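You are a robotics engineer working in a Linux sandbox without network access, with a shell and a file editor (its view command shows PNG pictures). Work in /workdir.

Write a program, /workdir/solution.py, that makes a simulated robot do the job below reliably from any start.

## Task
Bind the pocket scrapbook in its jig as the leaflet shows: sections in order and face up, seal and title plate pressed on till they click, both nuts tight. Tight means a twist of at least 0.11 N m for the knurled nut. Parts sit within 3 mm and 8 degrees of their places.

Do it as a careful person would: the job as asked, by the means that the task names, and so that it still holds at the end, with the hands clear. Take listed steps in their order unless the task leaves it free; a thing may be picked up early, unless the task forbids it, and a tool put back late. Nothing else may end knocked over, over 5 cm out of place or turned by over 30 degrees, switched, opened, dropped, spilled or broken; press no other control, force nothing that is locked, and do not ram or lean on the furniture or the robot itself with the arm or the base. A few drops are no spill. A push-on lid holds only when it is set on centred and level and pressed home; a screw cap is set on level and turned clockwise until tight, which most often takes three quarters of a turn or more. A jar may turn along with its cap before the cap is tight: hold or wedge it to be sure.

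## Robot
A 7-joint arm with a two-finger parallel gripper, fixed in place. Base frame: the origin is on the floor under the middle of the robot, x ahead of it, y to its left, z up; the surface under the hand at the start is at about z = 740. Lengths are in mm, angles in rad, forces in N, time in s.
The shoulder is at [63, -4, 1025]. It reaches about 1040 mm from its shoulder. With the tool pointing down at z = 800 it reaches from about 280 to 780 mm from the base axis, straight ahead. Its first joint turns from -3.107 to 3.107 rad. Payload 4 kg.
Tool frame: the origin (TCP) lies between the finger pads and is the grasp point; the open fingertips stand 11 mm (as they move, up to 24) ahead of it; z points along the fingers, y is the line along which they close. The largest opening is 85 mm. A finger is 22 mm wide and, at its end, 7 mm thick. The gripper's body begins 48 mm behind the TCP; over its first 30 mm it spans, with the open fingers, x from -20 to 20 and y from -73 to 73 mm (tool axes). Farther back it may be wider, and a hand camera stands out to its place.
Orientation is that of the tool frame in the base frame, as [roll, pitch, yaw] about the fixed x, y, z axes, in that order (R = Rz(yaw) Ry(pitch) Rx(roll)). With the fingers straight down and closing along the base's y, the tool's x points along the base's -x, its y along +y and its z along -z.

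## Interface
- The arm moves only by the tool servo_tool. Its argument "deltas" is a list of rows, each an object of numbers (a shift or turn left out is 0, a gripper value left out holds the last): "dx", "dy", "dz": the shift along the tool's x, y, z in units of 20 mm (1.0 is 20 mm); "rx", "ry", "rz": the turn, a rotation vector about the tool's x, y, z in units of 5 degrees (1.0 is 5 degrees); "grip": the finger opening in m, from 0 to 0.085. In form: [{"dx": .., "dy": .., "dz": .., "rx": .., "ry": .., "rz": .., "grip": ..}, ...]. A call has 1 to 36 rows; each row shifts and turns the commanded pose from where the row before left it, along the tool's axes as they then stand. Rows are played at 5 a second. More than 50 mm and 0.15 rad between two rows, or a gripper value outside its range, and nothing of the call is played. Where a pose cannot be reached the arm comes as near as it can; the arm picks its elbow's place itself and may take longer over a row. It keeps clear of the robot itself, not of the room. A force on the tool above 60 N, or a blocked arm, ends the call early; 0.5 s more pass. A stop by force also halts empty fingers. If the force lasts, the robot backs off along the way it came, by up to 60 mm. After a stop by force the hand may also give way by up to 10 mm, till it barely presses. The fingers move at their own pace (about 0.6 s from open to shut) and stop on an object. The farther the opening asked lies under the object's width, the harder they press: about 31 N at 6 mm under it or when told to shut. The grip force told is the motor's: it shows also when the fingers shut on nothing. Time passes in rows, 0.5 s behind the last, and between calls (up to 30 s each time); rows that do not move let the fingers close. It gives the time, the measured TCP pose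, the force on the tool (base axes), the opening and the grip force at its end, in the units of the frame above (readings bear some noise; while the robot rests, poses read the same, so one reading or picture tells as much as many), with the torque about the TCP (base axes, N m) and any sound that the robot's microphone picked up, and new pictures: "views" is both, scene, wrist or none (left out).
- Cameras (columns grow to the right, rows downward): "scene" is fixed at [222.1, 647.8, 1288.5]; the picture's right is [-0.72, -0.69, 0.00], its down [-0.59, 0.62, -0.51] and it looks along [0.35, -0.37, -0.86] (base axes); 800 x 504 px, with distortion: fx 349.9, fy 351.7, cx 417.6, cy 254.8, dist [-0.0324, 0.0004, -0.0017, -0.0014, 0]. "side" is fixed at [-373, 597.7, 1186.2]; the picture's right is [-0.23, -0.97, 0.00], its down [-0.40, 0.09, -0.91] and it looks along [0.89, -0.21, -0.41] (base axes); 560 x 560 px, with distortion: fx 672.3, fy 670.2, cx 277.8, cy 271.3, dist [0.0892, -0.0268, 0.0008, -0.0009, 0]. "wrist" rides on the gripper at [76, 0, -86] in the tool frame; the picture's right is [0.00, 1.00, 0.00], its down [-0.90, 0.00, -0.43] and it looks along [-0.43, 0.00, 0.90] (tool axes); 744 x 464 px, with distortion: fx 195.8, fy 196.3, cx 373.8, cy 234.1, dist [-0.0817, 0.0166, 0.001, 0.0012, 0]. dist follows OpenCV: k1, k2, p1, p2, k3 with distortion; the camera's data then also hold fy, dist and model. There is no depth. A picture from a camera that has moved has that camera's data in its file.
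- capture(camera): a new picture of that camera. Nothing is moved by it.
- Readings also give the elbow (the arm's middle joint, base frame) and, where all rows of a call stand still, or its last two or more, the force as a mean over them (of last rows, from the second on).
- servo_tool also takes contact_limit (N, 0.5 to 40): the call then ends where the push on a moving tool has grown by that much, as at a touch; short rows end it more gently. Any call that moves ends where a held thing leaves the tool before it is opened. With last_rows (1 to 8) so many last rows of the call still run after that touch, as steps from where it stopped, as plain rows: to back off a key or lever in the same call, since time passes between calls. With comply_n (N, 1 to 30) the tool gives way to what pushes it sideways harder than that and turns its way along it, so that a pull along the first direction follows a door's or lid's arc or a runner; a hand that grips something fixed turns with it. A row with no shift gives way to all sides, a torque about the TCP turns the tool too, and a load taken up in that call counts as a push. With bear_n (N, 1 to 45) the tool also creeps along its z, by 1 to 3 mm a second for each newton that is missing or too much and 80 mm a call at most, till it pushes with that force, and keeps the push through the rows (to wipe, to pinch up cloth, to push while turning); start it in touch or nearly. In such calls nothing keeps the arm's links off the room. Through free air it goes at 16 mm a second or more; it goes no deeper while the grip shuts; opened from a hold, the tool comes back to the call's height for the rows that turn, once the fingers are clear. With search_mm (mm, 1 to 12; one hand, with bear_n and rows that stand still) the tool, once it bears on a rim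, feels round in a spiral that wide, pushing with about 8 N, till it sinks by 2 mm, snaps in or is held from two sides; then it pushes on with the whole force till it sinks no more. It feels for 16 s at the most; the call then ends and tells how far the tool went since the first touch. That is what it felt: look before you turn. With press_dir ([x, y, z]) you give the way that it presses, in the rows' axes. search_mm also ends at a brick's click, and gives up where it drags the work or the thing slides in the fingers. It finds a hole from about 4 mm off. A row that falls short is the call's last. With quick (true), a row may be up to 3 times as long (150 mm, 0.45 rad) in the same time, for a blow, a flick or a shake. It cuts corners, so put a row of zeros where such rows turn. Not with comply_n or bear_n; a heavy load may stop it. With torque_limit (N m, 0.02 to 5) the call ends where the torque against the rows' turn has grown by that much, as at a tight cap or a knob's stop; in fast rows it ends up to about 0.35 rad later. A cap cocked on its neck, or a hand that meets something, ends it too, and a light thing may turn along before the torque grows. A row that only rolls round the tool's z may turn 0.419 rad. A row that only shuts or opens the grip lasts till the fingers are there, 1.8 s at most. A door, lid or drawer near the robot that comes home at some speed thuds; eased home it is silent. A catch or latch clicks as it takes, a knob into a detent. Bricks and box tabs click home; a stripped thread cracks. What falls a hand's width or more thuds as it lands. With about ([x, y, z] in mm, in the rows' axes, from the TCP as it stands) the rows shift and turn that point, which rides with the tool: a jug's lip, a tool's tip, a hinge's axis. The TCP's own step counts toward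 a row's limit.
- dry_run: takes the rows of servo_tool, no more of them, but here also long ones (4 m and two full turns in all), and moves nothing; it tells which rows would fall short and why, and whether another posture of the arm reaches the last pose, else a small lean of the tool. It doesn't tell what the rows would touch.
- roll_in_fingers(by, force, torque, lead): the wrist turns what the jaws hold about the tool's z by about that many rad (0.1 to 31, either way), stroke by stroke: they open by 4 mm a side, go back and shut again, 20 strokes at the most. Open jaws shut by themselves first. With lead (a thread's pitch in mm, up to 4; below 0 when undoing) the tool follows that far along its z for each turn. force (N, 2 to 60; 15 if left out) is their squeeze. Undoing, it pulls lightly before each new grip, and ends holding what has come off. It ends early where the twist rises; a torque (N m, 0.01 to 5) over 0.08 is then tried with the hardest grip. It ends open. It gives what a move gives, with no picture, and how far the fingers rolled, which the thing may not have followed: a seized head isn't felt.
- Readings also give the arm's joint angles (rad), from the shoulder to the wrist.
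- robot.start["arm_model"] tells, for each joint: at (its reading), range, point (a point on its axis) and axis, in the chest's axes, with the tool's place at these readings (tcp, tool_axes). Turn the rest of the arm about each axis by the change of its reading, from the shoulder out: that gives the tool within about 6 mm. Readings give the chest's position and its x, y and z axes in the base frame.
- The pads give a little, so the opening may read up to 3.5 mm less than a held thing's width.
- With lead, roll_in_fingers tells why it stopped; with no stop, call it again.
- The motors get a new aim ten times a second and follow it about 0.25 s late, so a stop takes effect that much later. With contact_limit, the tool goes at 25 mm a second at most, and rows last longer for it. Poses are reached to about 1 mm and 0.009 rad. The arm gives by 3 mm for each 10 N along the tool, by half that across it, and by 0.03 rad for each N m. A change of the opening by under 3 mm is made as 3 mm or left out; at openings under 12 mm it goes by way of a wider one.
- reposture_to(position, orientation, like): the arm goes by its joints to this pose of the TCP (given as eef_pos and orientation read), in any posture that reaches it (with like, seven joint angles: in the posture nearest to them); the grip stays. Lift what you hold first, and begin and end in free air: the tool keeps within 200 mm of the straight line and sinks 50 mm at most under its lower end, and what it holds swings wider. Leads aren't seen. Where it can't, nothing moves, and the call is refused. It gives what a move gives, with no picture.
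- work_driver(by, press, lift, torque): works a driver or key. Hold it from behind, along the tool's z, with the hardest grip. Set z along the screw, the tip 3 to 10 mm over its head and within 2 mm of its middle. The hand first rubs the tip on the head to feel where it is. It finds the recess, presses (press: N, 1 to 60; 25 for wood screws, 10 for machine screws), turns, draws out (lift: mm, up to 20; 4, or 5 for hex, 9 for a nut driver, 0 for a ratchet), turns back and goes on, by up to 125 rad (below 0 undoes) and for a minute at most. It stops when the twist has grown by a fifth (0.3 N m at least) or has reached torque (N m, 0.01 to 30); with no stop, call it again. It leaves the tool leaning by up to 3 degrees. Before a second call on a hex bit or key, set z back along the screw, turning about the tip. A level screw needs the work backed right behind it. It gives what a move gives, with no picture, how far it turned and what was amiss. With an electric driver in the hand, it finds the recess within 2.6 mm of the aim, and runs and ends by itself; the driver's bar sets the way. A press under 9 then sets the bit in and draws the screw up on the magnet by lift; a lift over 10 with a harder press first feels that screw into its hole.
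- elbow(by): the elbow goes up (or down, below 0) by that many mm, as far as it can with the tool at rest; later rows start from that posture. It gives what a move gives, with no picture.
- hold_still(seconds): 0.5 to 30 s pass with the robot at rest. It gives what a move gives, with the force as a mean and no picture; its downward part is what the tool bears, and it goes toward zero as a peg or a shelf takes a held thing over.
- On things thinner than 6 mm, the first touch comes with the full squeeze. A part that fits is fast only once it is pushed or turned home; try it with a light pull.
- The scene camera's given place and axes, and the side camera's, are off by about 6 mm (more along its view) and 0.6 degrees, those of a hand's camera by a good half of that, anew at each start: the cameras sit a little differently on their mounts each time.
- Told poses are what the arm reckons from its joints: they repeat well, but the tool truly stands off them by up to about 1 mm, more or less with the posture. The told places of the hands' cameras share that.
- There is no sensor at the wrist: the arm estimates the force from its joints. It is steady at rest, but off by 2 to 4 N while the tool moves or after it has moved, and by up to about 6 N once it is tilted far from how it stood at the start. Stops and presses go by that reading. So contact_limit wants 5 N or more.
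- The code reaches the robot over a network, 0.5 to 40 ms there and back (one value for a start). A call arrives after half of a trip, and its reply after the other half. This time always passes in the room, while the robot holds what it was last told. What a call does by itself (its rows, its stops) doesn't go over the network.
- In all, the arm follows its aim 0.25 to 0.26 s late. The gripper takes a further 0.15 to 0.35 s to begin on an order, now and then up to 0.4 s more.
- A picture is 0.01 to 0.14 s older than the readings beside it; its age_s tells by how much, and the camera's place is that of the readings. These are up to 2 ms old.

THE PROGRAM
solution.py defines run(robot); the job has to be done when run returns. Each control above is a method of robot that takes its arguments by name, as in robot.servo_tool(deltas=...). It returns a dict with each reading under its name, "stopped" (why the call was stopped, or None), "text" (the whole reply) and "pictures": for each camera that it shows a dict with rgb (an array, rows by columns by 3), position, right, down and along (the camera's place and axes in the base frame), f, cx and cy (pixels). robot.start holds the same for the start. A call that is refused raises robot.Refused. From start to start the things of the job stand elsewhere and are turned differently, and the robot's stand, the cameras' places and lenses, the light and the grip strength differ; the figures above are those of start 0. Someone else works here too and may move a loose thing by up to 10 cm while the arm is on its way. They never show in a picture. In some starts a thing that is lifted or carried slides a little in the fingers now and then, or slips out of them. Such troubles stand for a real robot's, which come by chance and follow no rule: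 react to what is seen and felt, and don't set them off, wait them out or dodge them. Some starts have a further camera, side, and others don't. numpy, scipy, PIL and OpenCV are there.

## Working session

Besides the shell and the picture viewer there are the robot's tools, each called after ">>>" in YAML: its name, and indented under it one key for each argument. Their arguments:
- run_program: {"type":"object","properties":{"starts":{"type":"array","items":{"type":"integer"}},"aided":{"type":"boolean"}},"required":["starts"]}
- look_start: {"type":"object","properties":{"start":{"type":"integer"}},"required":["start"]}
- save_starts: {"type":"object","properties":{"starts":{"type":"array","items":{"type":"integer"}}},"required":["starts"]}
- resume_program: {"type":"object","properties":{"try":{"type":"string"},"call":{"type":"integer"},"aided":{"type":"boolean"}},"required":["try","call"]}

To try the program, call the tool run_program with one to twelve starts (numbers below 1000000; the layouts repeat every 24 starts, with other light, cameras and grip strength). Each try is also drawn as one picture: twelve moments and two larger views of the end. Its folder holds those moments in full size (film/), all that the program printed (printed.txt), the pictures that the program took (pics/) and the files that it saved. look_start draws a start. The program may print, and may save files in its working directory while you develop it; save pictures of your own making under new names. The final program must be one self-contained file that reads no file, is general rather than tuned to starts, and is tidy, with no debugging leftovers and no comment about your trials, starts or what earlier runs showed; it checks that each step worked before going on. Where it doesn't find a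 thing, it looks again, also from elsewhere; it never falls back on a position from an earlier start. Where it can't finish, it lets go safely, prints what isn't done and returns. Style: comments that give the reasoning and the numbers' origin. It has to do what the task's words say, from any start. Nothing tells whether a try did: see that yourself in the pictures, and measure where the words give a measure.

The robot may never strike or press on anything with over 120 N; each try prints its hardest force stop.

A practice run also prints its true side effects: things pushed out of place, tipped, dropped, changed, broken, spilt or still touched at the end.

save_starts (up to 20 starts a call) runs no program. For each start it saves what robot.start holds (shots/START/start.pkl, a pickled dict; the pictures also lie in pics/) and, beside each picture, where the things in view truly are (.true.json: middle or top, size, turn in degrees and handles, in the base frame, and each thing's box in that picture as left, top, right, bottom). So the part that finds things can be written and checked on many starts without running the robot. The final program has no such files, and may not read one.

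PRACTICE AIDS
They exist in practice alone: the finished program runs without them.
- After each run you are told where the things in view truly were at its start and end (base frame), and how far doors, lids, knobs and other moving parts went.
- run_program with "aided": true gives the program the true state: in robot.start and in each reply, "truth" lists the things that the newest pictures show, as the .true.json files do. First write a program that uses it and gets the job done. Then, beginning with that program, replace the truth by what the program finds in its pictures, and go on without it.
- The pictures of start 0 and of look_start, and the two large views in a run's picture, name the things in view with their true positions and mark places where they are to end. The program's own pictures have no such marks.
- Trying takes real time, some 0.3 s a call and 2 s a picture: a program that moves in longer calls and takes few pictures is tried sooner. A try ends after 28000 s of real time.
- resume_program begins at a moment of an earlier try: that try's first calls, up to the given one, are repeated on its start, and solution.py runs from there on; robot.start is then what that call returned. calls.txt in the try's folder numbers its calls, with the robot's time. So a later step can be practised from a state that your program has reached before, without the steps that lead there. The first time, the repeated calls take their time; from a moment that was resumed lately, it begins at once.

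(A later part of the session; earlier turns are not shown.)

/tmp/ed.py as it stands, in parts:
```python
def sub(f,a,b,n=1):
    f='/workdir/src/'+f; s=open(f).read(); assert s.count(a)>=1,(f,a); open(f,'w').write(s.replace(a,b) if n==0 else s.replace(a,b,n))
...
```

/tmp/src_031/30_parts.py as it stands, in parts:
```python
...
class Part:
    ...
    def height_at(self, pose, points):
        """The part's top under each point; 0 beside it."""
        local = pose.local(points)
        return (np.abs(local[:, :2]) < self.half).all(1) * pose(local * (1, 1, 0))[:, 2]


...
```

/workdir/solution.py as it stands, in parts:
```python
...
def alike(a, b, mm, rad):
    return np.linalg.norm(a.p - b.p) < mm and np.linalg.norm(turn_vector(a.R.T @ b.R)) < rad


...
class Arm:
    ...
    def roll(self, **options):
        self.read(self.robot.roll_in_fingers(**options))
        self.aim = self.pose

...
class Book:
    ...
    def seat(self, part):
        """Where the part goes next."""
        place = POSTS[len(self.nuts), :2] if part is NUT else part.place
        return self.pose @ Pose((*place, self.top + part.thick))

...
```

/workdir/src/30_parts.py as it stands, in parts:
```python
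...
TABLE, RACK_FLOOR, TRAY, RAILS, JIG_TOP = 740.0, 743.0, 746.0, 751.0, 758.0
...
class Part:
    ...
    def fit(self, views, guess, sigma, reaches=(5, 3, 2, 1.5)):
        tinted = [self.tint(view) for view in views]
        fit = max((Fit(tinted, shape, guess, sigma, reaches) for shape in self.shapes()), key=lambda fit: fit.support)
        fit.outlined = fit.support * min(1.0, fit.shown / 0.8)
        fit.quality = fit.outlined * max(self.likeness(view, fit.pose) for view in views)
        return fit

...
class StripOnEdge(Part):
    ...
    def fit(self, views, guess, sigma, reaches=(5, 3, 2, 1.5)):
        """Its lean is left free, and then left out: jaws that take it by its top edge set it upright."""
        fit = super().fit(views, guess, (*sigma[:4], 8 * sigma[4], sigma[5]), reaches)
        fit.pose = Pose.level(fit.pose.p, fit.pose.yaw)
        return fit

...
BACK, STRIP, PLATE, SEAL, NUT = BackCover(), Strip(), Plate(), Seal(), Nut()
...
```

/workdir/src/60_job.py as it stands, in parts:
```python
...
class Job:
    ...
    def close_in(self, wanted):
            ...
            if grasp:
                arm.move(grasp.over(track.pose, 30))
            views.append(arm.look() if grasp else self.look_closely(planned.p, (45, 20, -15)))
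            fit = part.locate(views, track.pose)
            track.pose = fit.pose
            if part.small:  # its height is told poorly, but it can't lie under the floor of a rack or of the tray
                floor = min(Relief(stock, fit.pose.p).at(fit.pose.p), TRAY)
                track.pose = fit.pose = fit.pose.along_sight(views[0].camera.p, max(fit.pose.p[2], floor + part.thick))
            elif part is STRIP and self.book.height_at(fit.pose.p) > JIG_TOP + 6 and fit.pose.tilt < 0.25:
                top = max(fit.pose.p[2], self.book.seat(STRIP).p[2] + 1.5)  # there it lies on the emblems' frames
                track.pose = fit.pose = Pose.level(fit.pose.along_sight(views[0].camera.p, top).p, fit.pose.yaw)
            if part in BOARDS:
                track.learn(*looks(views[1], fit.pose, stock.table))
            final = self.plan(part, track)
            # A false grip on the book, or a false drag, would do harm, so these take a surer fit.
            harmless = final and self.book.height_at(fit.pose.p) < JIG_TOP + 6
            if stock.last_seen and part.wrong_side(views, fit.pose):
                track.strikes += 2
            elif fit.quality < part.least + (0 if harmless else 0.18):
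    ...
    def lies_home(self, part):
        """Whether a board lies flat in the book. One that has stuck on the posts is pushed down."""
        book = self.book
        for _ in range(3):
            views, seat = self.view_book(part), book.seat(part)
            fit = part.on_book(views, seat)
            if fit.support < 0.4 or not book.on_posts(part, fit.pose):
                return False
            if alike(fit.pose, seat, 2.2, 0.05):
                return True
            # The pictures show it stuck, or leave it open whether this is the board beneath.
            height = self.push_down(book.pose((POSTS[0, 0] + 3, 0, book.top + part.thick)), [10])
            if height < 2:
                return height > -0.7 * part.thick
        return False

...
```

```bash
cd /workdir; grep -v "note brass\|bookfit" runs/086_start314/log.txt | cut -c1-170 | head -70
```

```text
[816 c532 v0] == thread brass strip cpu 0
[834 c545 v6]   locate q 0.81 (-8.9,3.3,812.2 y-0.3 t21.9) from (-8.8,3.5,812.3 y-0.5 t22.0)
[834 c545 v6]  DRAG brass strip (-8.9,3.3,812.2 y-0.3 t21.9)
[846 c553 v9]   locate q 0.76 (-8.8,3.9,815.0 y-0.2 t24.2) from (-8.9,4.3,814.3 y0.5 t22.3)
[850 c555 v9]  grasp brass strip (-8.8,3.9,815.0 y-0.2 t24.2) side 90 lean [12. -0.] roll 36 cover 1.7 open 21 at [0. 0.] doubt 8.9
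[854 c557 v9]   feel reach_down True above goal 6.0 side [-0.9 -0.1] F [-1.1, -1.1, 2.6]
[855 c558 v9]   reach_down True (-8.8,3.9,815.0 y-0.2 t24.2) over goal -1.7
[856 c559 v9]   grip 6 5.9 [-1.1, -1.4, 1.7]
[857 c560 v9]   grip 21 21.1 [0.5, -1.2, 0.6]
[879 c569 v13]   locate q 0.6 (-18.9,0.7,815.4 y0.1 t3.6) from (-18.8,0.9,815.8 y0.1 t4.5)
[886 c575 v16]   locate q 0.52 (-19.2,1.8,813.0 y0.6 t4.1) from (-19.3,1.4,815.3 y0.2 t0.1)
[1073 c609 v33] SETBACK found no way to take the brass strip
[1073 c609 v33]  recover NoneType (-34.4,-72.3,875.7 y90.2 t0.2) 0.0
[1086 c617 v36]   on_book [0.06 0.13 0.03] [-0.08  3.67 -0.74] sup 0.55 q 0.22
[1089 c619 v36]   feel touch True above goal 15.6 side [0.32 0.24] F [-1.1, -0.9, 1.8]
[1089 c619 v36]  TOUCH 11.6
[1090 c620 v36]   bear 10 (-15.7,0.6,845.0 y90.3 t0.2) [-0.6, -2.0, 9.3] False
[1094 c625 v38]   on_book [-0.13  0.36  0.15] [ 0.82 -0.21 -0.74] sup 0.59 q 0.32
[1094 c625 v38] RESULT None
[1094 c625 v38] == screw_on_nut cpu 173
[1098 c627 v39]   note nut [('(-148.8,147.9,750.5 y0.4 t0.0)', 0.81)]
[1102 c629 v40]   note nut [('(-149.4,148.4,750.4 y0.4 t0.0)', 0.81)]
[1104 c631 v41]   locate q 0.72 (-149.6,148.5,750.5 y0.4 t0.0) from (-149.4,148.4,750.4 y0.4 t0.0)
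[1105 c632 v41]  grasp nut (-149.6,148.5,750.5 y0.4 t0.0) side 0 lean [0. 0.] roll -71 cover 9.0 open 30 at [0. 0.] doubt 3.9
[1109 c634 v41]   feel reach_down True above goal 8.1 side [-0.44  0.27] F [1.2, -0.2, 1.4]
[1110 c635 v41]   reach_down True (-149.6,148.5,749.7 y0.4 t0.0) over goal -0.1
[1111 c636 v41]   grip 6 15.5 [0.0, -0.3, 0.4]
[1111 c637 v42]   hold [0.41 0.   0.18] [-0.02  0.11  0.29] seen [-0.43  0.59  0.27] sup 0.91 0.8 op 15.5
[1116 c641 v43]  REFIND BOOK
[1121 c646 v45]   search (0.4,1.1,756.5 y0.2 t0.0) 0.68 1.0
[1127 c648 v46]   hold [0.41 0.   0.18] [-0.02  0.11  0.29] seen [-0.43  0.59  0.27] sup 0.77 0.78 op 15.5
[1132 c652 v46]   offer (0, 0, 0) (-18.8,35.7,855.0 y60.0 t0.3) goal (-18.9,35.7,836.6 y59.9 t0.1)
[1135 c654 v46]   feel set_nut True above goal 11.9 side [ 0.45 -0.36] F [-0.6, -1.4, 1.4]
[1141 c659 v46]   feel set_nut True above goal 9.7 side [0.92 0.25] F [-0.5, -2.5, 2.0]
[1142 c660 v46]   bear 8 (-18.2,36.2,847.7 y59.5 t0.6) [1.0, -2.2, 6.5] False
[1148 c665 v46]   feel set_nut True above goal 9.8 side [0.36 0.83] F [-1.0, 0.3, 2.3]
[1149 c666 v46]   bear 8 (-18.0,37.4,847.9 y60.0 t0.2) [-1.0, 0.2, 6.9] False
[1154 c670 v46]   feel set_nut True above goal 9.0 side [0.08 0.07] F [-1.5, -1.4, -1.1]
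[1155 c671 v46]   bear 8 (-19.3,35.0,847.0 y59.5 t0.5) [-1.1, -4.1, 7.6] False
[1162 c677 v46]   feel set_nut True above goal 9.8 side [-0.    0.41] F [-1.0, -1.5, 1.0]
[1163 c678 v46]   bear 8 (-17.6,35.9,847.8 y59.9 t0.5) [-1.1, -2.2, 6.1] False
[1171 c685 v46]   feel set_nut True above goal 8.7 side [0.04 0.49] F [-0.5, -1.1, 2.0]
[1172 c686 v46]   bear 8 (-19.7,36.9,846.8 y59.9 t0.4) [-1.7, -2.5, 7.4] False
[1177 c690 v46]   feel set_nut True above goal 9.9 side [0.6  0.25] F [-0.6, -0.9, 2.3]
[1179 c691 v46]   bear 8 (-17.5,38.1,847.7 y59.8 t0.5) [-1.1, -1.1, 6.6] False
[1186 c697 v46]   feel set_nut True above goal 8.7 side [0.83 0.24] F [-1.4, -1.2, 2.3]
[1187 c698 v46]   bear 8 (-19.7,33.9,846.9 y59.8 t0.4) [-1.1, -1.8, 7.6] False
[1192 c702 v46]   feel set_nut True above goal 9.5 side [0.29 0.3 ] F [-0.5, -1.2, 2.1]
[1193 c703 v46]   bear 8 (-16.0,36.9,847.7 y59.9 t0.3) [-1.3, -2.2, 9.8] False
[1199 c708 v46]   feel set_nut True above goal 8.8 side [0.35 0.1 ] F [-0.2, 0.5, 2.2]
[1200 c709 v46]   bear 8 (-20.4,35.4,846.9 y59.8 t0.4) [-1.9, -1.2, 7.5] False
[1207 c715 v46]   feel set_nut True above goal 9.8 side [0.27 0.48] F [-0.6, 0.4, 2.2]
[1208 c716 v46]   bear 8 (-17.9,34.2,847.9 y60.2 t0.5) [0.4, -0.8, 6.7] False
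[1214 c721 v46]   feel set_nut True above goal 8.6 side [0.37 0.12] F [-1.4, -0.5, 1.0]
[1216 c722 v46]   bear 8 (-19.2,38.0,846.8 y59.7 t0.2) [-1.9, -3.1, 8.0] False
[1225 c730 v46]   feel set_nut True above goal 9.8 side [0.42 0.26] F [0.7, -0.1, 0.6]
[1226 c731 v46]   bear 8 (-16.8,35.1,847.6 y59.7 t0.4) [-2.1, -1.0, 8.5] False
[1232 c736 v46]   feel set_nut True above goal 9.2 side [-0.09 -0.37] F [-0.3, -0.2, 1.7]
[1233 c737 v46]   bear 8 (-20.7,37.6,846.9 y59.6 t0.4) [-1.0, 0.8, 7.8] False
[1233 c737 v46] SETBACK the nut doesn't go onto its post
[1233 c737 v46]  recover NoneType (-20.7,37.6,846.9 y59.6 t0.4) 15.5
[1234 c738 v46]   feel recover True above goal -4.9 side [ 0.1 -0.9] F [-0.6, -0.4, -1.0]
[1244 c740 v46]   feel put_down True above goal 3.9 side [-0.35 -0.97] F [1.0, -0.3, 2.3]
[1247 c742 v46]  SET ASIDE at (-160.6,-2.7,753.5 y-7.4 t0.0)
[1255 c749 v49]   note nut [('(-160.4,-2.8,753.5 y0.4 t0.0)', 0.81)]
[1258 c752 v50]   note nut [('(-160.8,-3.1,753.4 y0.4 t0.0)', 0.81)]
[1259 c754 v51]   locate q 0.66 (-160.8,-3.1,753.5 y0.4 t0.0) from (-160.8,-3.1,753.4 y0.4 t0.0)
[1260 c755 v51]  grasp nut (-160.8,-3.1,753.5 y0.4 t0.0) side 60 lean [0. 0.] roll -6 cover 9.0 open 30 at [0. 0.] doubt 3.9
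[1264 c757 v51]   feel reach_down True above goal 9.0 side [0.   0.34] F [-0.4, 0.4, 2.5]
[1264 c758 v51]   reach_down True (-160.8,-3.1,753.6 y0.4 t0.0) over goal 0.1
```

```bash
cd /workdir; python - <<'E'
import sys; sys.path.insert(0,'/tmp')
from ed import *
sub('60_job.py','''            elif part is STRIP and self.book.height_at(fit.pose.p) > JIG_TOP + 6 and fit.pose.tilt < 0.25:
                top = max(fit.pose.p[2], self.book.seat(STRIP).p[2] + 1.5)  # there it lies on the emblems' frames
''','''            elif part is STRIP and self.book.height_at(fit.pose.p) > JIG_TOP + 6 and abs(fit.pose.R[2, 1]) < 0.1:
                # It is too narrow to show a roll. On the cover it lies across the emblems' frames, which stand 1.5 mm proud.
                top = max(fit.pose.p[2], self.book.seat(STRIP).p[2] + 1.5)
''')
sub('60_job.py','''            if alike(fit.pose, seat, 2.2, 0.05):
                return True
''','''            if alike(fit.pose, seat, 2.2, 0.05) and (part is not STRIP or fit.quality > 0.5):
                return True
''')
sub('60_job.py','''            if height < 2:
                return height > -0.7 * part.thick
''','''            if height < 0.45 * part.thick:
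                return height > -0.7 * part.thick
''')
E
grep -n "half, thick, width" src/30_parts.py | head -5; grep -n "^BOARDS\|^FRONT\|^class Front\|^class Cover\|^class Back" -A2 src/30_parts.py | head -30
bash dev/build.sh; awk 'length>126{print FILENAME": "FNR": "length}' solution.py; grep -n -i "debug\|print(\|open(\|trial\|start [0-9]\|log(" solution.py | head; python -m pyflakes solution.py 2>/dev/null | head; diff -r /tmp/src_084 src
```

```text
232:    half, thick, width = (27.0, 53.0), 4.4, 54.0
267:    half, thick, width = (28.0, 54.0), 3.0, 56.0
315:    half, thick, width, slack = (8.0, 51.0), 3.0, 16.0, 4.5
357:    half, thick, width = (15.0, 9.0), 5.0, 18.0
406:    half, thick, width = (14.0, 14.0), 7.0, 28.0
266:class FrontCover(Section):
267-    half, thick, width = (28.0, 54.0), 3.0, 56.0
268-    flat = rectangle(half)
--
276:class BackCover(Part):
277-    """It is taken by both posts: they stand clear of whatever the cover lies on or against."""
278-
--
622:BOARDS = [Section(name + " section") for name in (
623-    "road map", "marbled", "ledger", "bus ticket", "postage", "music", "blue patterned", "moth", "dictionary",
624-    "shell")] + [FrontCover("front cover")]
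2772 solution.py
691:    return np.log(hole.mean(0) / np.median(face, 0))
882:        grey = np.log(np.maximum(rgb.mean(-1), 0) + 40)
965:        spots = np.abs(np.log(face[7:-7] / np.sqrt(face[:-14] * face[14:]))).max(-1).mean(1)
1007:        grey = np.log(np.maximum(view.plan(pose, (18, 5), 0.25)[0].mean(-1), 0) + 10)
1018:        ink = -np.log(np.maximum(view.plan(pose, (15, 5), 0.25)[0].mean(-1), 0) + 10)
1111:        face, beyond = (np.log(view.colours(pose, circle((0, 0, 0), radius, 4))) for radius in (5.3, 10.5))
1202:        grey, beyond = np.log(rgb.mean(-1)), view.colours(pose, self.outline(3))
1401:    colour = np.log((np.clip(rgb, 0, 255) + 8) / (table + 8)).astype(np.float32)
1417:                     (ink ** 3).mean() / (ink.std() + 0.01) ** 3, math.log(strength)]
1631:        hue = np.log(cv2.GaussianBlur(np.maximum(plan.rgb, 0), (0, 0), 1.5) + 8) - np.log(self.table + 8)
diff -r /tmp/src_084/30_parts.py src/30_parts.py
336a337,342
>     def on_book(self, views, seat):
>         """Let go on the posts' tips, it drops beside them, and the spine's edges then pass for its own."""
>         home = super().on_book(views, seat)
>         beside = best(self.fit(views, seat @ Pose((aside, 0, rise)), ASKEW) for aside in (-11, 11, 15) for rise in (0, 5))
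>         return beside if beside.quality > max(home.support, 0.5) else home
> 
diff -r /tmp/src_084/60_job.py src/60_job.py
234a235,238
>             elif part is STRIP and self.book.height_at(fit.pose.p) > JIG_TOP + 6 and abs(fit.pose.R[2, 1]) < 0.1:
>                 # It is too narrow to show a roll. On the cover it lies across the emblems' frames, which stand 1.5 mm proud.
>                 top = max(fit.pose.p[2], self.book.seat(STRIP).p[2] + 1.5)
>                 track.pose = fit.pose = Pose.level(fit.pose.along_sight(views[0].camera.p, top).p, fit.pose.yaw)
704a709,716
>                 # The fingertips reach under the part, so it slides the last few mm by itself.
>                 tips = seated(hand_points(round(arm.opening)))[:, 2].min()
>                 lowest = seated.shifted(max(JIG_TOP + self.book.top + 1 - tips, 0) * UP)
>                 arm.feel(lowest, step=5)
>                 # The posts stand only 13 mm over the cover, so a strip that is held up may be on their tips.
>                 if part is not STRIP or self.short_of(lowest) < 3.5:
>                     return self.let_go()
>                 arm.rise(12, step=6)
706,711c718
<         else:
<             raise Setback(f"the {part.name} doesn't go onto the posts")
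<         # The fingertips reach under the part, so it slides the last few mm by itself.
<         tips = seated(hand_points(round(arm.opening)))[:, 2].min()
<         arm.feel(seated.shifted(max(JIG_TOP + self.book.top + 1 - tips, 0) * UP), step=5)
<         self.let_go()
---
>         raise Setback(f"the {part.name} doesn't go onto the posts")
721c728
<             if alike(fit.pose, seat, 2.2, 0.05):
---
>             if alike(fit.pose, seat, 2.2, 0.05) and (part is not STRIP or fit.quality > 0.5):
725c732
<             if height < 2:
---
>             if height < 0.45 * part.thick:
```

```bash
cd /workdir; python - <<'E'
import sys; sys.path.insert(0,'/tmp')
from ed import *
sub('60_job.py','''            if height < 0.45 * part.thick:
''','''            if height < (1.2 if part is STRIP else 2):  # beside the posts, the strip lies 1.5 mm higher
''')
E
bash dev/build.sh; awk 'length>126{print FILENAME": "FNR": "length}' solution.py; grep -n "print(\|open(\|pickle\|import " solution.py
```

```text
2772 solution.py
2:import contextlib
3:import copy
4:import functools
5:import itertools
6:import math
7:import re
9:import cv2
10:import numpy as np
11:from scipy.optimize import linear_sum_assignment, linprog
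12:from scipy.spatial.transform import Rotation
2772:    print(f"Stopped, as {trouble}. Not done: {', '.join(step[0] for step in steps)}." if steps else "The scrapbook is bound.")
```

>>> run_program:
  starts: [324,325,326,327]

```text
start 324: the program ran to its end; ended at 1203 s after 694 calls; force stops 0; side effects: none; picture: runs/087_start324/film.png
truly, at the start (base frame, mm): binding jig middle [491.0, 244.0, 751.0], turned -45.0 degrees; back cover middle [265.0, 263.0, 783.0], turned -49.0 degrees; road map section middle [745.0, 120.0, 753.0], turned -50.0 degrees; marbled section middle [149.0, 395.0, 753.0], turned -48.0 degrees; ledger section middle [642.0, 26.0, 753.0], turned -46.0 degrees; bus ticket section middle [371.0, 355.0, 753.0], turned -50.0 degrees; postage section middle [805.0, 55.0, 753.0], turned -50.0 degrees; music section middle [207.0, 329.0, 753.0], turned -48.0 degrees; blue patterned section middle [686.0, 185.0, 753.0], turned -46.0 degrees; moth section middle [255.0, 487.0, 753.0], turned -50.0 degrees; dictionary section middle [701.0, -39.0, 753.0], turned -50.0 degrees; shell section middle [313.0, 421.0, 753.0], turned -48.0 degrees; front cover middle [582.0, 91.0, 753.0], turned -48.0 degrees; brass spine strip middle [608.0, 333.0, 752.0], turned 72.0 degrees; bee seal medallion middle [387.0, 132.0, 754.0], turned -59.0 degrees; title plate middle [420.0, 77.0, 753.0], turned -59.0 degrees
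truly, at the end (base frame, mm): binding jig middle [491.0, 244.0, 751.0], turned -45.0 degrees; back cover middle [491.0, 244.0, 789.0], turned -45.0 degrees; road map section middle [492.0, 244.0, 763.0], turned -45.0 degrees; marbled section middle [492.0, 245.0, 768.0], turned -44.0 degrees; ledger section middle [491.0, 245.0, 772.0], turned -45.0 degrees; bus ticket section middle [491.0, 244.0, 777.0], turned -45.0 degrees; postage section middle [492.0, 244.0, 781.0], turned -44.0 degrees; music section middle [491.0, 245.0, 785.0], turned -45.0 degrees; blue patterned section middle [491.0, 245.0, 790.0], turned -44.0 degrees; moth section middle [492.0, 245.0, 794.0], turned -44.0 degrees; dictionary section middle [492.0, 245.0, 799.0], turned -44.0 degrees; shell section middle [492.0, 245.0, 803.0], turned -44.0 degrees; front cover middle [492.0, 245.0, 808.0], turned -44.0 degrees; brass spine strip middle [478.0, 258.0, 810.0], turned 136.0 degrees; bee seal medallion middle [482.0, 221.0, 812.0], turned -45.0 degrees; title plate middle [515.0, 256.0, 811.0], turned -44.0 degrees
The scrapbook is bound.

start 325: the program ran to its end; ended at 1167 s after 664 calls; force stops 0; side effects: none; picture: runs/087_start325/film.png
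truly, at the start (base frame, mm): binding jig middle [633.0, 103.0, 751.0], turned -45.0 degrees; back cover middle [417.0, 67.0, 783.0], turned 157.0 degrees; road map section middle [820.0, -24.0, 753.0], turned -39.0 degrees; marbled section middle [330.0, 223.0, 753.0], turned -48.0 degrees; ledger section middle [737.0, -136.0, 753.0], turned -35.0 degrees; bus ticket section middle [552.0, 182.0, 753.0], turned -50.0 degrees; postage section middle [891.0, -77.0, 753.0], turned -39.0 degrees; music section middle [388.0, 157.0, 753.0], turned -48.0 degrees; blue patterned section middle [750.0, 28.0, 753.0], turned -35.0 degrees; moth section middle [436.0, 315.0, 753.0], turned -50.0 degrees; dictionary section middle [807.0, -189.0, 753.0], turned -39.0 degrees; shell section middle [494.0, 249.0, 753.0], turned -48.0 degrees; front cover middle [666.0, -84.0, 753.0], turned -37.0 degrees; brass spine strip middle [722.0, 186.0, 752.0], turned 36.0 degrees; bee seal medallion middle [503.0, -15.0, 754.0], turned -36.0 degrees; title plate middle [555.0, -53.0, 753.0], turned -36.0 degrees
truly, at the end (base frame, mm): binding jig middle [633.0, 102.0, 751.0], turned -45.0 degrees; back cover middle [633.0, 103.0, 789.0], turned -46.0 degrees; road map section middle [633.0, 103.0, 763.0], turned -45.0 degrees; marbled section middle [633.0, 103.0, 768.0], turned -45.0 degrees; ledger section middle [633.0, 103.0, 772.0], turned -46.0 degrees; bus ticket section middle [633.0, 103.0, 777.0], turned -46.0 degrees; postage section middle [633.0, 103.0, 781.0], turned -45.0 degrees; music section middle [633.0, 103.0, 785.0], turned -45.0 degrees; blue patterned section middle [634.0, 103.0, 790.0], turned -45.0 degrees; moth section middle [633.0, 102.0, 794.0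], turned -46.0 degrees; dictionary section middle [633.0, 103.0, 799.0], turned -45.0 degrees; shell section middle [634.0, 103.0, 803.0], turned -45.0 degrees; front cover middle [634.0, 103.0, 808.0], turned -45.0 degrees; brass spine strip middle [619.0, 116.0, 810.0], turned 134.0 degrees; bee seal medallion middle [623.0, 80.0, 812.0], turned -46.0 degrees; title plate middle [657.0, 114.0, 811.0], turned -45.0 degrees
The scrapbook is bound.

start 326: the program ran to its end; ended at 1420 s after 801 calls; force stops 1, the hardest at 60 N; side effects: none; picture: runs/087_start326/film.png
truly, at the start (base frame, mm): binding jig middle [385.0, -491.0, 751.0], turned -135.0 degrees; back cover middle [581.0, -152.0, 774.0], turned -167.0 degrees; road map section middle [252.0, -658.0, 753.0], turned -140.0 degrees; marbled section middle [498.0, -184.0, 753.0], turned -134.0 degrees; ledger section middle [158.0, -555.0, 753.0], turned -136.0 degrees; bus ticket section middle [474.0, -407.0, 753.0], turned -136.0 degrees; postage section middle [187.0, -717.0, 753.0], turned -140.0 degrees; music section middle [436.0, -246.0, 753.0], turned -134.0 degrees; blue patterned section middle [317.0, -599.0, 753.0], turned -136.0 degrees; moth section middle [598.0, -282.0, 753.0], turned -136.0 degrees; dictionary section middle [93.0, -614.0, 753.0], turned -140.0 degrees; shell section middle [536.0, -345.0, 753.0], turned -134.0 degrees; front cover middle [222.0, -495.0, 753.0], turned -138.0 degrees; brass spine strip middle [493.0, -551.0, 752.0], turned -31.0 degrees; bee seal medallion middle [281.0, -360.0, 754.0], turned -144.0 degrees; title plate middle [229.0, -397.0, 753.0], turned -144.0 degrees
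truly, at the end (base frame, mm): binding jig middle [385.0, -491.0, 751.0], turned -135.0 degrees; back cover middle [385.0, -491.0, 789.0], turned -135.0 degrees; road map section middle [385.0, -491.0, 763.0], turned -135.0 degrees; marbled section middle [386.0, -492.0, 768.0], turned -135.0 degrees; ledger section middle [386.0, -491.0, 772.0], turned -135.0 degrees; bus ticket section middle [386.0, -491.0, 777.0], turned -135.0 degrees; postage section middle [385.0, -491.0, 781.0], turned -134.0 degrees; music section middle [386.0, -491.0, 785.0], turned -135.0 degrees; blue patterned section middle [386.0, -491.0, 790.0], turned -135.0 degrees; moth section middle [386.0, -492.0, 794.0], turned -134.0 degrees; dictionary section middle [386.0, -492.0, 799.0], turned -134.0 degrees; shell section middle [386.0, -491.0, 803.0], turned -134.0 degrees; front cover middle [386.0, -491.0, 808.0], turned -134.0 degrees; brass spine strip middle [399.0, -478.0, 810.0], turned 45.0 degrees; bee seal medallion middle [363.0, -481.0, 812.0], turned -134.0 degrees; title plate middle [397.0, -515.0, 811.0], turned -135.0 degrees
The scrapbook is bound.

start 327: the program ran to its end; ended at 1148 s after 642 calls; force stops 0; side effects: none; picture: runs/087_start327/film.png
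truly, at the start (base frame, mm): binding jig middle [275.0, 520.0, 751.0], turned 0.0 degrees; back cover middle [151.0, 423.0, 783.0], turned 3.0 degrees; road map section middle [533.0, 562.0, 753.0], turned -10.0 degrees; marbled section middle [-24.0, 413.0, 753.0], turned 4.0 degrees; ledger section middle [514.0, 423.0, 753.0], turned -6.0 degrees; bus ticket section middle [143.0, 562.0, 753.0], turned 2.0 degrees; postage section middle [620.0, 550.0, 753.0], turned -10.0 degrees; music section middle [64.0, 418.0, 753.0], turned 4.0 degrees; blue patterned section middle [446.0, 574.0, 753.0], turned -6.0 degrees; moth section middle [-32.0, 552.0, 753.0], turned 2.0 degrees; dictionary section middle [601.0, 411.0, 753.0], turned -10.0 degrees; shell section middle [56.0, 557.0, 753.0], turned 4.0 degrees; front cover middle [426.0, 435.0, 753.0], turned -8.0 degrees; brass spine strip middle [281.0, 657.0, 752.0], turned 99.0 degrees; bee seal medallion middle [245.0, 374.0, 754.0], turned 22.0 degrees; title plate middle [304.0, 398.0, 753.0], turned 22.0 degrees
truly, at the end (base frame, mm): binding jig middle [275.0, 520.0, 751.0], turned 0.0 degrees; back cover middle [275.0, 520.0, 789.0], turned 0.0 degrees; road map section middle [275.0, 520.0, 763.0], turned 1.0 degrees; marbled section middle [275.0, 520.0, 768.0], turned 1.0 degrees; ledger section middle [275.0, 520.0, 772.0], turned 0.0 degrees; bus ticket section middle [275.0, 520.0, 777.0], turned 0.0 degrees; postage section middle [275.0, 519.0, 781.0], turned 0.0 degrees; music section middle [275.0, 520.0, 785.0], turned 1.0 degrees; blue patterned section middle [275.0, 520.0, 790.0], turned 1.0 degrees; moth section middle [275.0, 520.0, 794.0], turned 0.0 degrees; dictionary section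 middle [275.0, 520.0, 799.0], turned 1.0 degrees; shell section middle [275.0, 520.0, 803.0], turned 0.0 degrees; front cover middle [275.0, 520.0, 808.0], turned 1.0 degrees; brass spine strip middle [256.0, 519.0, 810.0], turned -180.0 degrees; bee seal medallion middle [284.0, 497.0, 812.0], turned -1.0 degrees; title plate middle [283.0, 545.0, 811.0], turned 0.0 degrees
The scrapbook is bound.
```

>>> run_program:
  starts: [328,329,330,331,332,333,334,335]

```text
start 328: the program ran to its end; ended at 1157 s after 635 calls; force stops 0; side effects: none; picture: runs/088_start328/film.png
truly, at the start (base frame, mm): binding jig middle [325.0, 470.0, 751.0], turned 0.0 degrees; back cover middle [161.0, 389.0, 783.0], turned 19.0 degrees; road map section middle [520.0, 467.0, 753.0], turned 0.0 degrees; marbled section middle [-4.0, 375.0, 753.0], turned 0.0 degrees; ledger section middle [525.0, 327.0, 753.0], turned 4.0 degrees; bus ticket section middle [174.0, 512.0, 753.0], turned -2.0 degrees; postage section middle [608.0, 470.0, 753.0], turned 0.0 degrees; music section middle [84.0, 373.0, 753.0], turned 0.0 degrees; blue patterned section middle [432.0, 464.0, 753.0], turned 4.0 degrees; moth section middle [-2.0, 515.0, 753.0], turned -2.0 degrees; dictionary section middle [613.0, 331.0, 753.0], turned 0.0 degrees; shell section middle [86.0, 513.0, 753.0], turned 0.0 degrees; front cover middle [437.0, 324.0, 753.0], turned 2.0 degrees; brass spine strip middle [304.0, 589.0, 752.0], turned 88.0 degrees; bee seal medallion middle [258.0, 339.0, 754.0], turned -14.0 degrees; title plate middle [320.0, 323.0, 753.0], turned -14.0 degrees
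truly, at the end (base frame, mm): binding jig middle [325.0, 470.0, 751.0], turned 0.0 degrees; back cover middle [325.0, 470.0, 789.0], turned 0.0 degrees; road map section middle [325.0, 470.0, 763.0], turned 1.0 degrees; marbled section middle [325.0, 470.0, 768.0], turned 1.0 degrees; ledger section middle [325.0, 470.0, 772.0], turned 0.0 degrees; bus ticket section middle [325.0, 470.0, 777.0], turned 1.0 degrees; postage section middle [325.0, 471.0, 781.0], turned 0.0 degrees; music section middle [325.0, 470.0, 785.0], turned 1.0 degrees; blue patterned section middle [325.0, 470.0, 790.0], turned 1.0 degrees; moth section middle [325.0, 470.0, 794.0], turned 1.0 degrees; dictionary section middle [325.0, 470.0, 799.0], turned 1.0 degrees; shell section middle [325.0, 471.0, 803.0], turned 1.0 degrees; front cover middle [325.0, 471.0, 808.0], turned 1.0 degrees; brass spine strip middle [305.0, 469.0, 810.0], turned -180.0 degrees; bee seal medallion middle [334.0, 447.0, 812.0], turned 1.0 degrees; title plate middle [333.0, 495.0, 811.0], turned 2.0 degrees
The scrapbook is bound.

start 329: the program ran to its end; ended at 963 s after 866 calls; force stops 0; side effects: none; picture: runs/088_start329/film.png
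truly, at the start (base frame, mm): binding jig middle [325.0, 520.0, 751.0], turned 0.0 degrees; back cover middle [-59.0, 454.0, 772.0], turned 5.0 degrees; road map section middle [563.0, 531.0, 753.0], turned 0.0 degrees; marbled section middle [25.0, 402.0, 753.0], turned 0.0 degrees; ledger section middle [568.0, 391.0, 753.0], turned 4.0 degrees; bus ticket section middle [204.0, 538.0, 753.0], turned -2.0 degrees; postage section middle [651.0, 535.0, 753.0], turned 0.0 degrees; music section middle [113.0, 400.0, 753.0], turned 0.0 degrees; blue patterned section middle [475.0, 528.0, 753.0], turned 4.0 degrees; moth section middle [28.0, 542.0, 753.0], turned -2.0 degrees; dictionary section middle [656.0, 395.0, 753.0], turned 0.0 degrees; shell section middle [116.0, 540.0, 753.0], turned 0.0 degrees; front cover middle [481.0, 388.0, 753.0], turned 2.0 degrees; brass spine strip middle [323.0, 647.0, 752.0], turned 87.0 degrees; bee seal medallion middle [297.0, 378.0, 754.0], turned -15.0 degrees; title plate middle [358.0, 361.0, 753.0], turned -15.0 degrees
truly, at the end (base frame, mm): binding jig middle [325.0, 520.0, 751.0], turned 0.0 degrees; back cover middle [325.0, 520.0, 789.0], turned 0.0 degrees; road map section middle [325.0, 520.0, 763.0], turned 0.0 degrees; marbled section middle [325.0, 520.0, 767.0], turned 0.0 degrees; ledger section middle [325.0, 520.0, 772.0], turned 0.0 degrees; bus ticket section middle [325.0, 520.0, 776.0], turned 0.0 degrees; postage section middle [325.0, 520.0, 781.0], turned 0.0 degrees; music section middle [325.0, 521.0, 785.0], turned 0.0 degrees; blue patterned section middle [325.0, 521.0, 789.0], turned 0.0 degrees; moth section middle [325.0, 521.0, 794.0], turned 0.0 degrees; dictionary section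 middle [325.0, 521.0, 798.0], turned 0.0 degrees; shell section middle [326.0, 521.0, 803.0], turned 0.0 degrees; front cover middle [325.0, 521.0, 807.0], turned 1.0 degrees; brass spine strip middle [323.0, 647.0, 752.0], turned 87.0 degrees; bee seal medallion middle [297.0, 378.0, 754.0], turned -16.0 degrees; title plate middle [463.0, 358.0, 752.0], turned -92.0 degrees
Stopped, as the arm can't get there. Not done: title plate, seal, brass strip, first nut, second nut, making sure that the book is in its jig.

start 330: the program ran to its end; ended at 1250 s after 702 calls; force stops 0; side effects: none; picture: runs/088_start330/film.png
truly, at the start (base frame, mm): binding jig middle [491.0, 456.0, 751.0], turned -45.0 degrees; back cover middle [304.0, 541.0, 782.0], turned -51.0 degrees; road map section middle [669.0, 346.0, 753.0], turned -39.0 degrees; marbled section middle [227.0, 670.0, 753.0], turned -49.0 degrees; ledger section middle [584.0, 235.0, 753.0], turned -35.0 degrees; bus ticket section middle [448.0, 624.0, 753.0], turned -51.0 degrees; postage section middle [739.0, 292.0, 753.0], turned -39.0 degrees; music section middle [284.0, 602.0, 753.0], turned -49.0 degrees; blue patterned section middle [599.0, 399.0, 753.0], turned -35.0 degrees; moth section middle [335.0, 759.0, 753.0], turned -51.0 degrees; dictionary section middle [654.0, 181.0, 753.0], turned -39.0 degrees; shell section middle [391.0, 692.0, 753.0], turned -49.0 degrees; front cover middle [514.0, 288.0, 753.0], turned -37.0 degrees; brass spine strip middle [583.0, 551.0, 752.0], turned 30.0 degrees; bee seal medallion middle [357.0, 416.0, 754.0], turned -41.0 degrees; title plate middle [405.0, 374.0, 753.0], turned -41.0 degrees
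truly, at the end (base frame, mm): binding jig middle [491.0, 456.0, 751.0], turned -45.0 degrees; back cover middle [492.0, 456.0, 789.0], turned -45.0 degrees; road map section middle [491.0, 456.0, 763.0], turned -45.0 degrees; marbled section middle [492.0, 457.0, 768.0], turned -45.0 degrees; ledger section middle [491.0, 456.0, 772.0], turned -45.0 degrees; bus ticket section middle [491.0, 456.0, 777.0], turned -45.0 degrees; postage section middle [491.0, 456.0, 781.0], turned -44.0 degrees; music section middle [491.0, 456.0, 785.0], turned -44.0 degrees; blue patterned section middle [492.0, 456.0, 790.0], turned -44.0 degrees; moth section middle [491.0, 457.0, 794.0], turned -45.0 degrees; dictionary section middle [492.0, 457.0, 799.0], turned -44.0 degrees; shell section middle [492.0, 457.0, 803.0], turned -44.0 degrees; front cover middle [492.0, 457.0, 808.0], turned -44.0 degrees; brass spine strip middle [478.0, 470.0, 810.0], turned -44.0 degrees; bee seal medallion middle [481.0, 434.0, 812.0], turned -40.0 degrees; title plate middle [515.0, 468.0, 811.0], turned -45.0 degrees
The scrapbook is bound.

start 331: the program ran to its end; ended at 1346 s after 736 calls; force stops 0; side effects: none; picture: runs/088_start331/film.png
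truly, at the start (base frame, mm): binding jig middle [622.0, 158.0, 751.0], turned -31.0 degrees; back cover middle [420.0, 206.0, 783.0], turned -29.0 degrees; road map section middle [808.0, 7.0, 753.0], turned -48.0 degrees; marbled section middle [292.0, 311.0, 753.0], turned -41.0 degrees; ledger section middle [706.0, -90.0, 753.0], turned -44.0 degrees; bus ticket section middle [517.0, 298.0, 753.0], turned -43.0 degrees; postage section middle [868.0, -57.0, 753.0], turned -48.0 degrees; music section middle [358.0, 253.0, 753.0], turned -41.0 degrees; blue patterned section middle [747.0, 71.0, 753.0], turned -44.0 degrees; moth section middle [386.0, 416.0, 753.0], turned -43.0 degrees; dictionary section middle [767.0, -153.0, 753.0], turned -48.0 degrees; shell section middle [451.0, 357.0, 753.0], turned -41.0 degrees; front cover middle [646.0, -26.0, 753.0], turned -46.0 degrees; brass spine strip middle [798.0, 221.0, 752.0], turned 47.0 degrees; bee seal medallion middle [507.0, 83.0, 754.0], turned -35.0 degrees; title plate middle [559.0, 46.0, 753.0], turned -35.0 degrees
truly, at the end (base frame, mm): binding jig middle [622.0, 158.0, 751.0], turned -31.0 degrees; back cover middle [621.0, 158.0, 789.0], turned -31.0 degrees; road map section middle [621.0, 157.0, 763.0], turned -31.0 degrees; marbled section middle [621.0, 158.0, 768.0], turned -31.0 degrees; ledger section middle [621.0, 158.0, 772.0], turned -31.0 degrees; bus ticket section middle [621.0, 157.0, 777.0], turned -31.0 degrees; postage section middle [622.0, 157.0, 781.0], turned -31.0 degrees; music section middle [622.0, 158.0, 785.0], turned -31.0 degrees; blue patterned section middle [621.0, 157.0, 790.0], turned -31.0 degrees; moth section middle [621.0, 158.0, 794.0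], turned -31.0 degrees; dictionary section middle [622.0, 158.0, 799.0], turned -31.0 degrees; shell section middle [621.0, 158.0, 803.0], turned -31.0 degrees; front cover middle [621.0, 158.0, 808.0], turned -30.0 degrees; brass spine strip middle [605.0, 168.0, 810.0], turned -30.0 degrees; bee seal medallion middle [617.0, 133.0, 812.0], turned -33.0 degrees; title plate middle [641.0, 174.0, 811.0], turned -30.0 degrees
The scrapbook is bound.

start 332: the program ran to its end; ended at 1160 s after 632 calls; force stops 0; side effects: none; picture: runs/088_start332/film.png
truly, at the start (base frame, mm): binding jig middle [375.0, 470.0, 751.0], turned 0.0 degrees; back cover middle [211.0, 329.0, 783.0], turned 150.0 degrees; road map section middle [583.0, 479.0, 753.0], turned 11.0 degrees; marbled section middle [28.0, 356.0, 753.0], turned 4.0 degrees; ledger section middle [615.0, 342.0, 753.0], turned 15.0 degrees; bus ticket section middle [197.0, 505.0, 753.0], turned 2.0 degrees; postage section middle [668.0, 499.0, 753.0], turned 11.0 degrees; music section middle [116.0, 361.0, 753.0], turned 4.0 degrees; blue patterned section middle [497.0, 458.0, 753.0], turned 15.0 degrees; moth section middle [21.0, 496.0, 753.0], turned 2.0 degrees; dictionary section middle [700.0, 363.0, 753.0], turned 11.0 degrees; shell section middle [109.0, 501.0, 753.0], turned 4.0 degrees; front cover middle [529.0, 322.0, 753.0], turned 13.0 degrees; brass spine strip middle [430.0, 615.0, 752.0], turned 63.0 degrees; bee seal medallion middle [309.0, 325.0, 754.0], turned 16.0 degrees; title plate middle [371.0, 343.0, 753.0], turned 16.0 degrees
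truly, at the end (base frame, mm): binding jig middle [375.0, 470.0, 751.0], turned 0.0 degrees; back cover middle [375.0, 470.0, 789.0], turned 0.0 degrees; road map section middle [375.0, 470.0, 763.0], turned 0.0 degrees; marbled section middle [375.0, 470.0, 768.0], turned 0.0 degrees; ledger section middle [375.0, 470.0, 772.0], turned 0.0 degrees; bus ticket section middle [375.0, 470.0, 777.0], turned 0.0 degrees; postage section middle [375.0, 470.0, 781.0], turned 0.0 degrees; music section middle [375.0, 470.0, 785.0], turned 0.0 degrees; blue patterned section middle [375.0, 470.0, 790.0], turned 0.0 degrees; moth section middle [375.0, 470.0, 794.0], turned 0.0 degrees; dictionary section middle [375.0, 470.0, 799.0], turned 0.0 degrees; shell section middle [375.0, 470.0, 803.0], turned 0.0 degrees; front cover middle [375.0, 470.0, 808.0], turned 0.0 degrees; brass spine strip middle [356.0, 470.0, 810.0], turned 180.0 degrees; bee seal medallion middle [384.0, 446.0, 812.0], turned -1.0 degrees; title plate middle [384.0, 494.0, 811.0], turned 0.0 degrees
The scrapbook is bound.

start 333: the program ran to its end; ended at 1260 s after 719 calls; force stops 0; side effects: none; picture: runs/088_start333/film.png
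truly, at the start (base frame, mm): binding jig middle [425.0, 470.0, 751.0], turned 0.0 degrees; back cover middle [312.0, 372.0, 783.0], turned 4.0 degrees; road map section middle [655.0, 475.0, 753.0], turned 0.0 degrees; marbled section middle [139.0, 339.0, 753.0], turned 9.0 degrees; ledger section middle [659.0, 335.0, 753.0], turned 4.0 degrees; bus ticket section middle [294.0, 501.0, 753.0], turned 7.0 degrees; postage section middle [743.0, 477.0, 753.0], turned 0.0 degrees; music section middle [226.0, 351.0, 753.0], turned 9.0 degrees; blue patterned section middle [567.0, 473.0, 753.0], turned 4.0 degrees; moth section middle [120.0, 477.0, 753.0], turned 7.0 degrees; dictionary section middle [747.0, 337.0, 753.0], turned 0.0 degrees; shell section middle [207.0, 489.0, 753.0], turned 9.0 degrees; front cover middle [571.0, 333.0, 753.0], turned 2.0 degrees; brass spine strip middle [444.0, 622.0, 752.0], turned 61.0 degrees; bee seal medallion middle [412.0, 351.0, 754.0], turned 1.0 degrees; title plate middle [476.0, 353.0, 753.0], turned 1.0 degrees
truly, at the end (base frame, mm): binding jig middle [425.0, 470.0, 751.0], turned 0.0 degrees; back cover middle [425.0, 470.0, 789.0], turned 0.0 degrees; road map section middle [425.0, 470.0, 763.0], turned 0.0 degrees; marbled section middle [425.0, 470.0, 768.0], turned 0.0 degrees; ledger section middle [425.0, 471.0, 772.0], turned 1.0 degrees; bus ticket section middle [425.0, 470.0, 777.0], turned 0.0 degrees; postage section middle [425.0, 470.0, 781.0], turned 0.0 degrees; music section middle [425.0, 470.0, 785.0], turned 0.0 degrees; blue patterned section middle [425.0, 471.0, 790.0], turned 0.0 degrees; moth section middle [425.0, 471.0, 794.0], turned 0.0 degrees; dictionary section middle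 [425.0, 471.0, 799.0], turned 0.0 degrees; shell section middle [425.0, 471.0, 803.0], turned 1.0 degrees; front cover middle [425.0, 471.0, 808.0], turned 0.0 degrees; brass spine strip middle [406.0, 470.0, 810.0], turned -180.0 degrees; bee seal medallion middle [434.0, 447.0, 812.0], turned 1.0 degrees; title plate middle [434.0, 495.0, 811.0], turned 0.0 degrees
The scrapbook is bound.

start 334: the program ran to its end; ended at 1170 s after 644 calls; force stops 0; side effects: none; picture: runs/088_start334/film.png
truly, at the start (base frame, mm): binding jig middle [425.0, 470.0, 751.0], turned 0.0 degrees; back cover middle [310.0, 362.0, 783.0], turned 3.0 degrees; road map section middle [617.0, 453.0, 753.0], turned -2.0 degrees; marbled section middle [134.0, 353.0, 753.0], turned 4.0 degrees; ledger section middle [618.0, 313.0, 753.0], turned 2.0 degrees; bus ticket section middle [302.0, 502.0, 753.0], turned 2.0 degrees; postage section middle [705.0, 454.0, 753.0], turned -2.0 degrees; music section middle [222.0, 358.0, 753.0], turned 4.0 degrees; blue patterned section middle [529.0, 453.0, 753.0], turned 2.0 degrees; moth section middle [127.0, 493.0, 753.0], turned 2.0 degrees; dictionary section middle [706.0, 314.0, 753.0], turned -2.0 degrees; shell section middle [214.0, 498.0, 753.0], turned 4.0 degrees; front cover middle [530.0, 313.0, 753.0], turned 0.0 degrees; brass spine strip middle [461.0, 578.0, 752.0], turned 91.0 degrees; bee seal medallion middle [395.0, 355.0, 754.0], turned -14.0 degrees; title plate middle [457.0, 339.0, 753.0], turned -14.0 degrees
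truly, at the end (base frame, mm): binding jig middle [425.0, 470.0, 751.0], turned 0.0 degrees; back cover middle [425.0, 470.0, 789.0], turned -1.0 degrees; road map section middle [425.0, 470.0, 763.0], turned -1.0 degrees; marbled section middle [425.0, 471.0, 768.0], turned 0.0 degrees; ledger section middle [425.0, 471.0, 772.0], turned 0.0 degrees; bus ticket section middle [425.0, 470.0, 777.0], turned -1.0 degrees; postage section middle [425.0, 471.0, 781.0], turned 0.0 degrees; music section middle [425.0, 471.0, 785.0], turned 0.0 degrees; blue patterned section middle [425.0, 470.0, 790.0], turned -1.0 degrees; moth section middle [425.0, 470.0, 794.0], turned -1.0 degrees; dictionary section middle [425.0, 471.0, 799.0], turned 0.0 degrees; shell section middle [425.0, 471.0, 803.0], turned 0.0 degrees; front cover middle [425.0, 471.0, 808.0], turned 0.0 degrees; brass spine strip middle [406.0, 470.0, 810.0], turned 180.0 degrees; bee seal medallion middle [434.0, 447.0, 812.0], turned 0.0 degrees; title plate middle [434.0, 495.0, 811.0], turned -1.0 degrees
The scrapbook is bound.

start 335: the program ran to its end; ended at 1202 s after 657 calls; force stops 0; side effects: none; picture: runs/088_start335/film.png
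truly, at the start (base frame, mm): binding jig middle [350.0, 527.0, 751.0], turned -45.0 degrees; back cover middle [145.0, 513.0, 781.0], turned 54.0 degrees; road map section middle [564.0, 375.0, 753.0], turned -53.0 degrees; marbled section middle [51.0, 665.0, 753.0], turned -50.0 degrees; ledger section middle [455.0, 288.0, 753.0], turned -49.0 degrees; bus ticket section middle [270.0, 616.0, 753.0], turned -52.0 degrees; postage section middle [619.0, 307.0, 753.0], turned -53.0 degrees; music section middle [106.0, 597.0, 753.0], turned -50.0 degrees; blue patterned section middle [509.0, 444.0, 753.0], turned -49.0 degrees; moth section middle [160.0, 753.0, 753.0], turned -52.0 degrees; dictionary section middle [509.0, 219.0, 753.0], turned -53.0 degrees; shell section middle [215.0, 684.0, 753.0], turned -50.0 degrees; front cover middle [400.0, 357.0, 753.0], turned -51.0 degrees; brass spine strip middle [435.0, 627.0, 752.0], turned 34.0 degrees; bee seal medallion middle [231.0, 410.0, 754.0], turned -49.0 degrees; title plate middle [273.0, 362.0, 753.0], turned -49.0 degrees
truly, at the end (base frame, mm): binding jig middle [350.0, 527.0, 751.0], turned -45.0 degrees; back cover middle [350.0, 527.0, 789.0], turned -46.0 degrees; road map section middle [350.0, 527.0, 763.0], turned -45.0 degrees; marbled section middle [350.0, 527.0, 768.0], turned -45.0 degrees; ledger section middle [349.0, 527.0, 772.0], turned -45.0 degrees; bus ticket section middle [349.0, 527.0, 777.0], turned -45.0 degrees; postage section middle [350.0, 526.0, 781.0], turned -46.0 degrees; music section middle [350.0, 527.0, 785.0], turned -45.0 degrees; blue patterned section middle [350.0, 526.0, 790.0], turned -46.0 degrees; moth section middle [349.0, 527.0, 794.0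], turned -45.0 degrees; dictionary section middle [350.0, 527.0, 799.0], turned -46.0 degrees; shell section middle [350.0, 527.0, 803.0], turned -45.0 degrees; front cover middle [350.0, 527.0, 808.0], turned -45.0 degrees; brass spine strip middle [336.0, 541.0, 810.0], turned -46.0 degrees; bee seal medallion middle [339.0, 504.0, 812.0], turned -45.0 degrees; title plate middle [373.0, 538.0, 811.0], turned -47.0 degrees
The scrapbook is bound.
```

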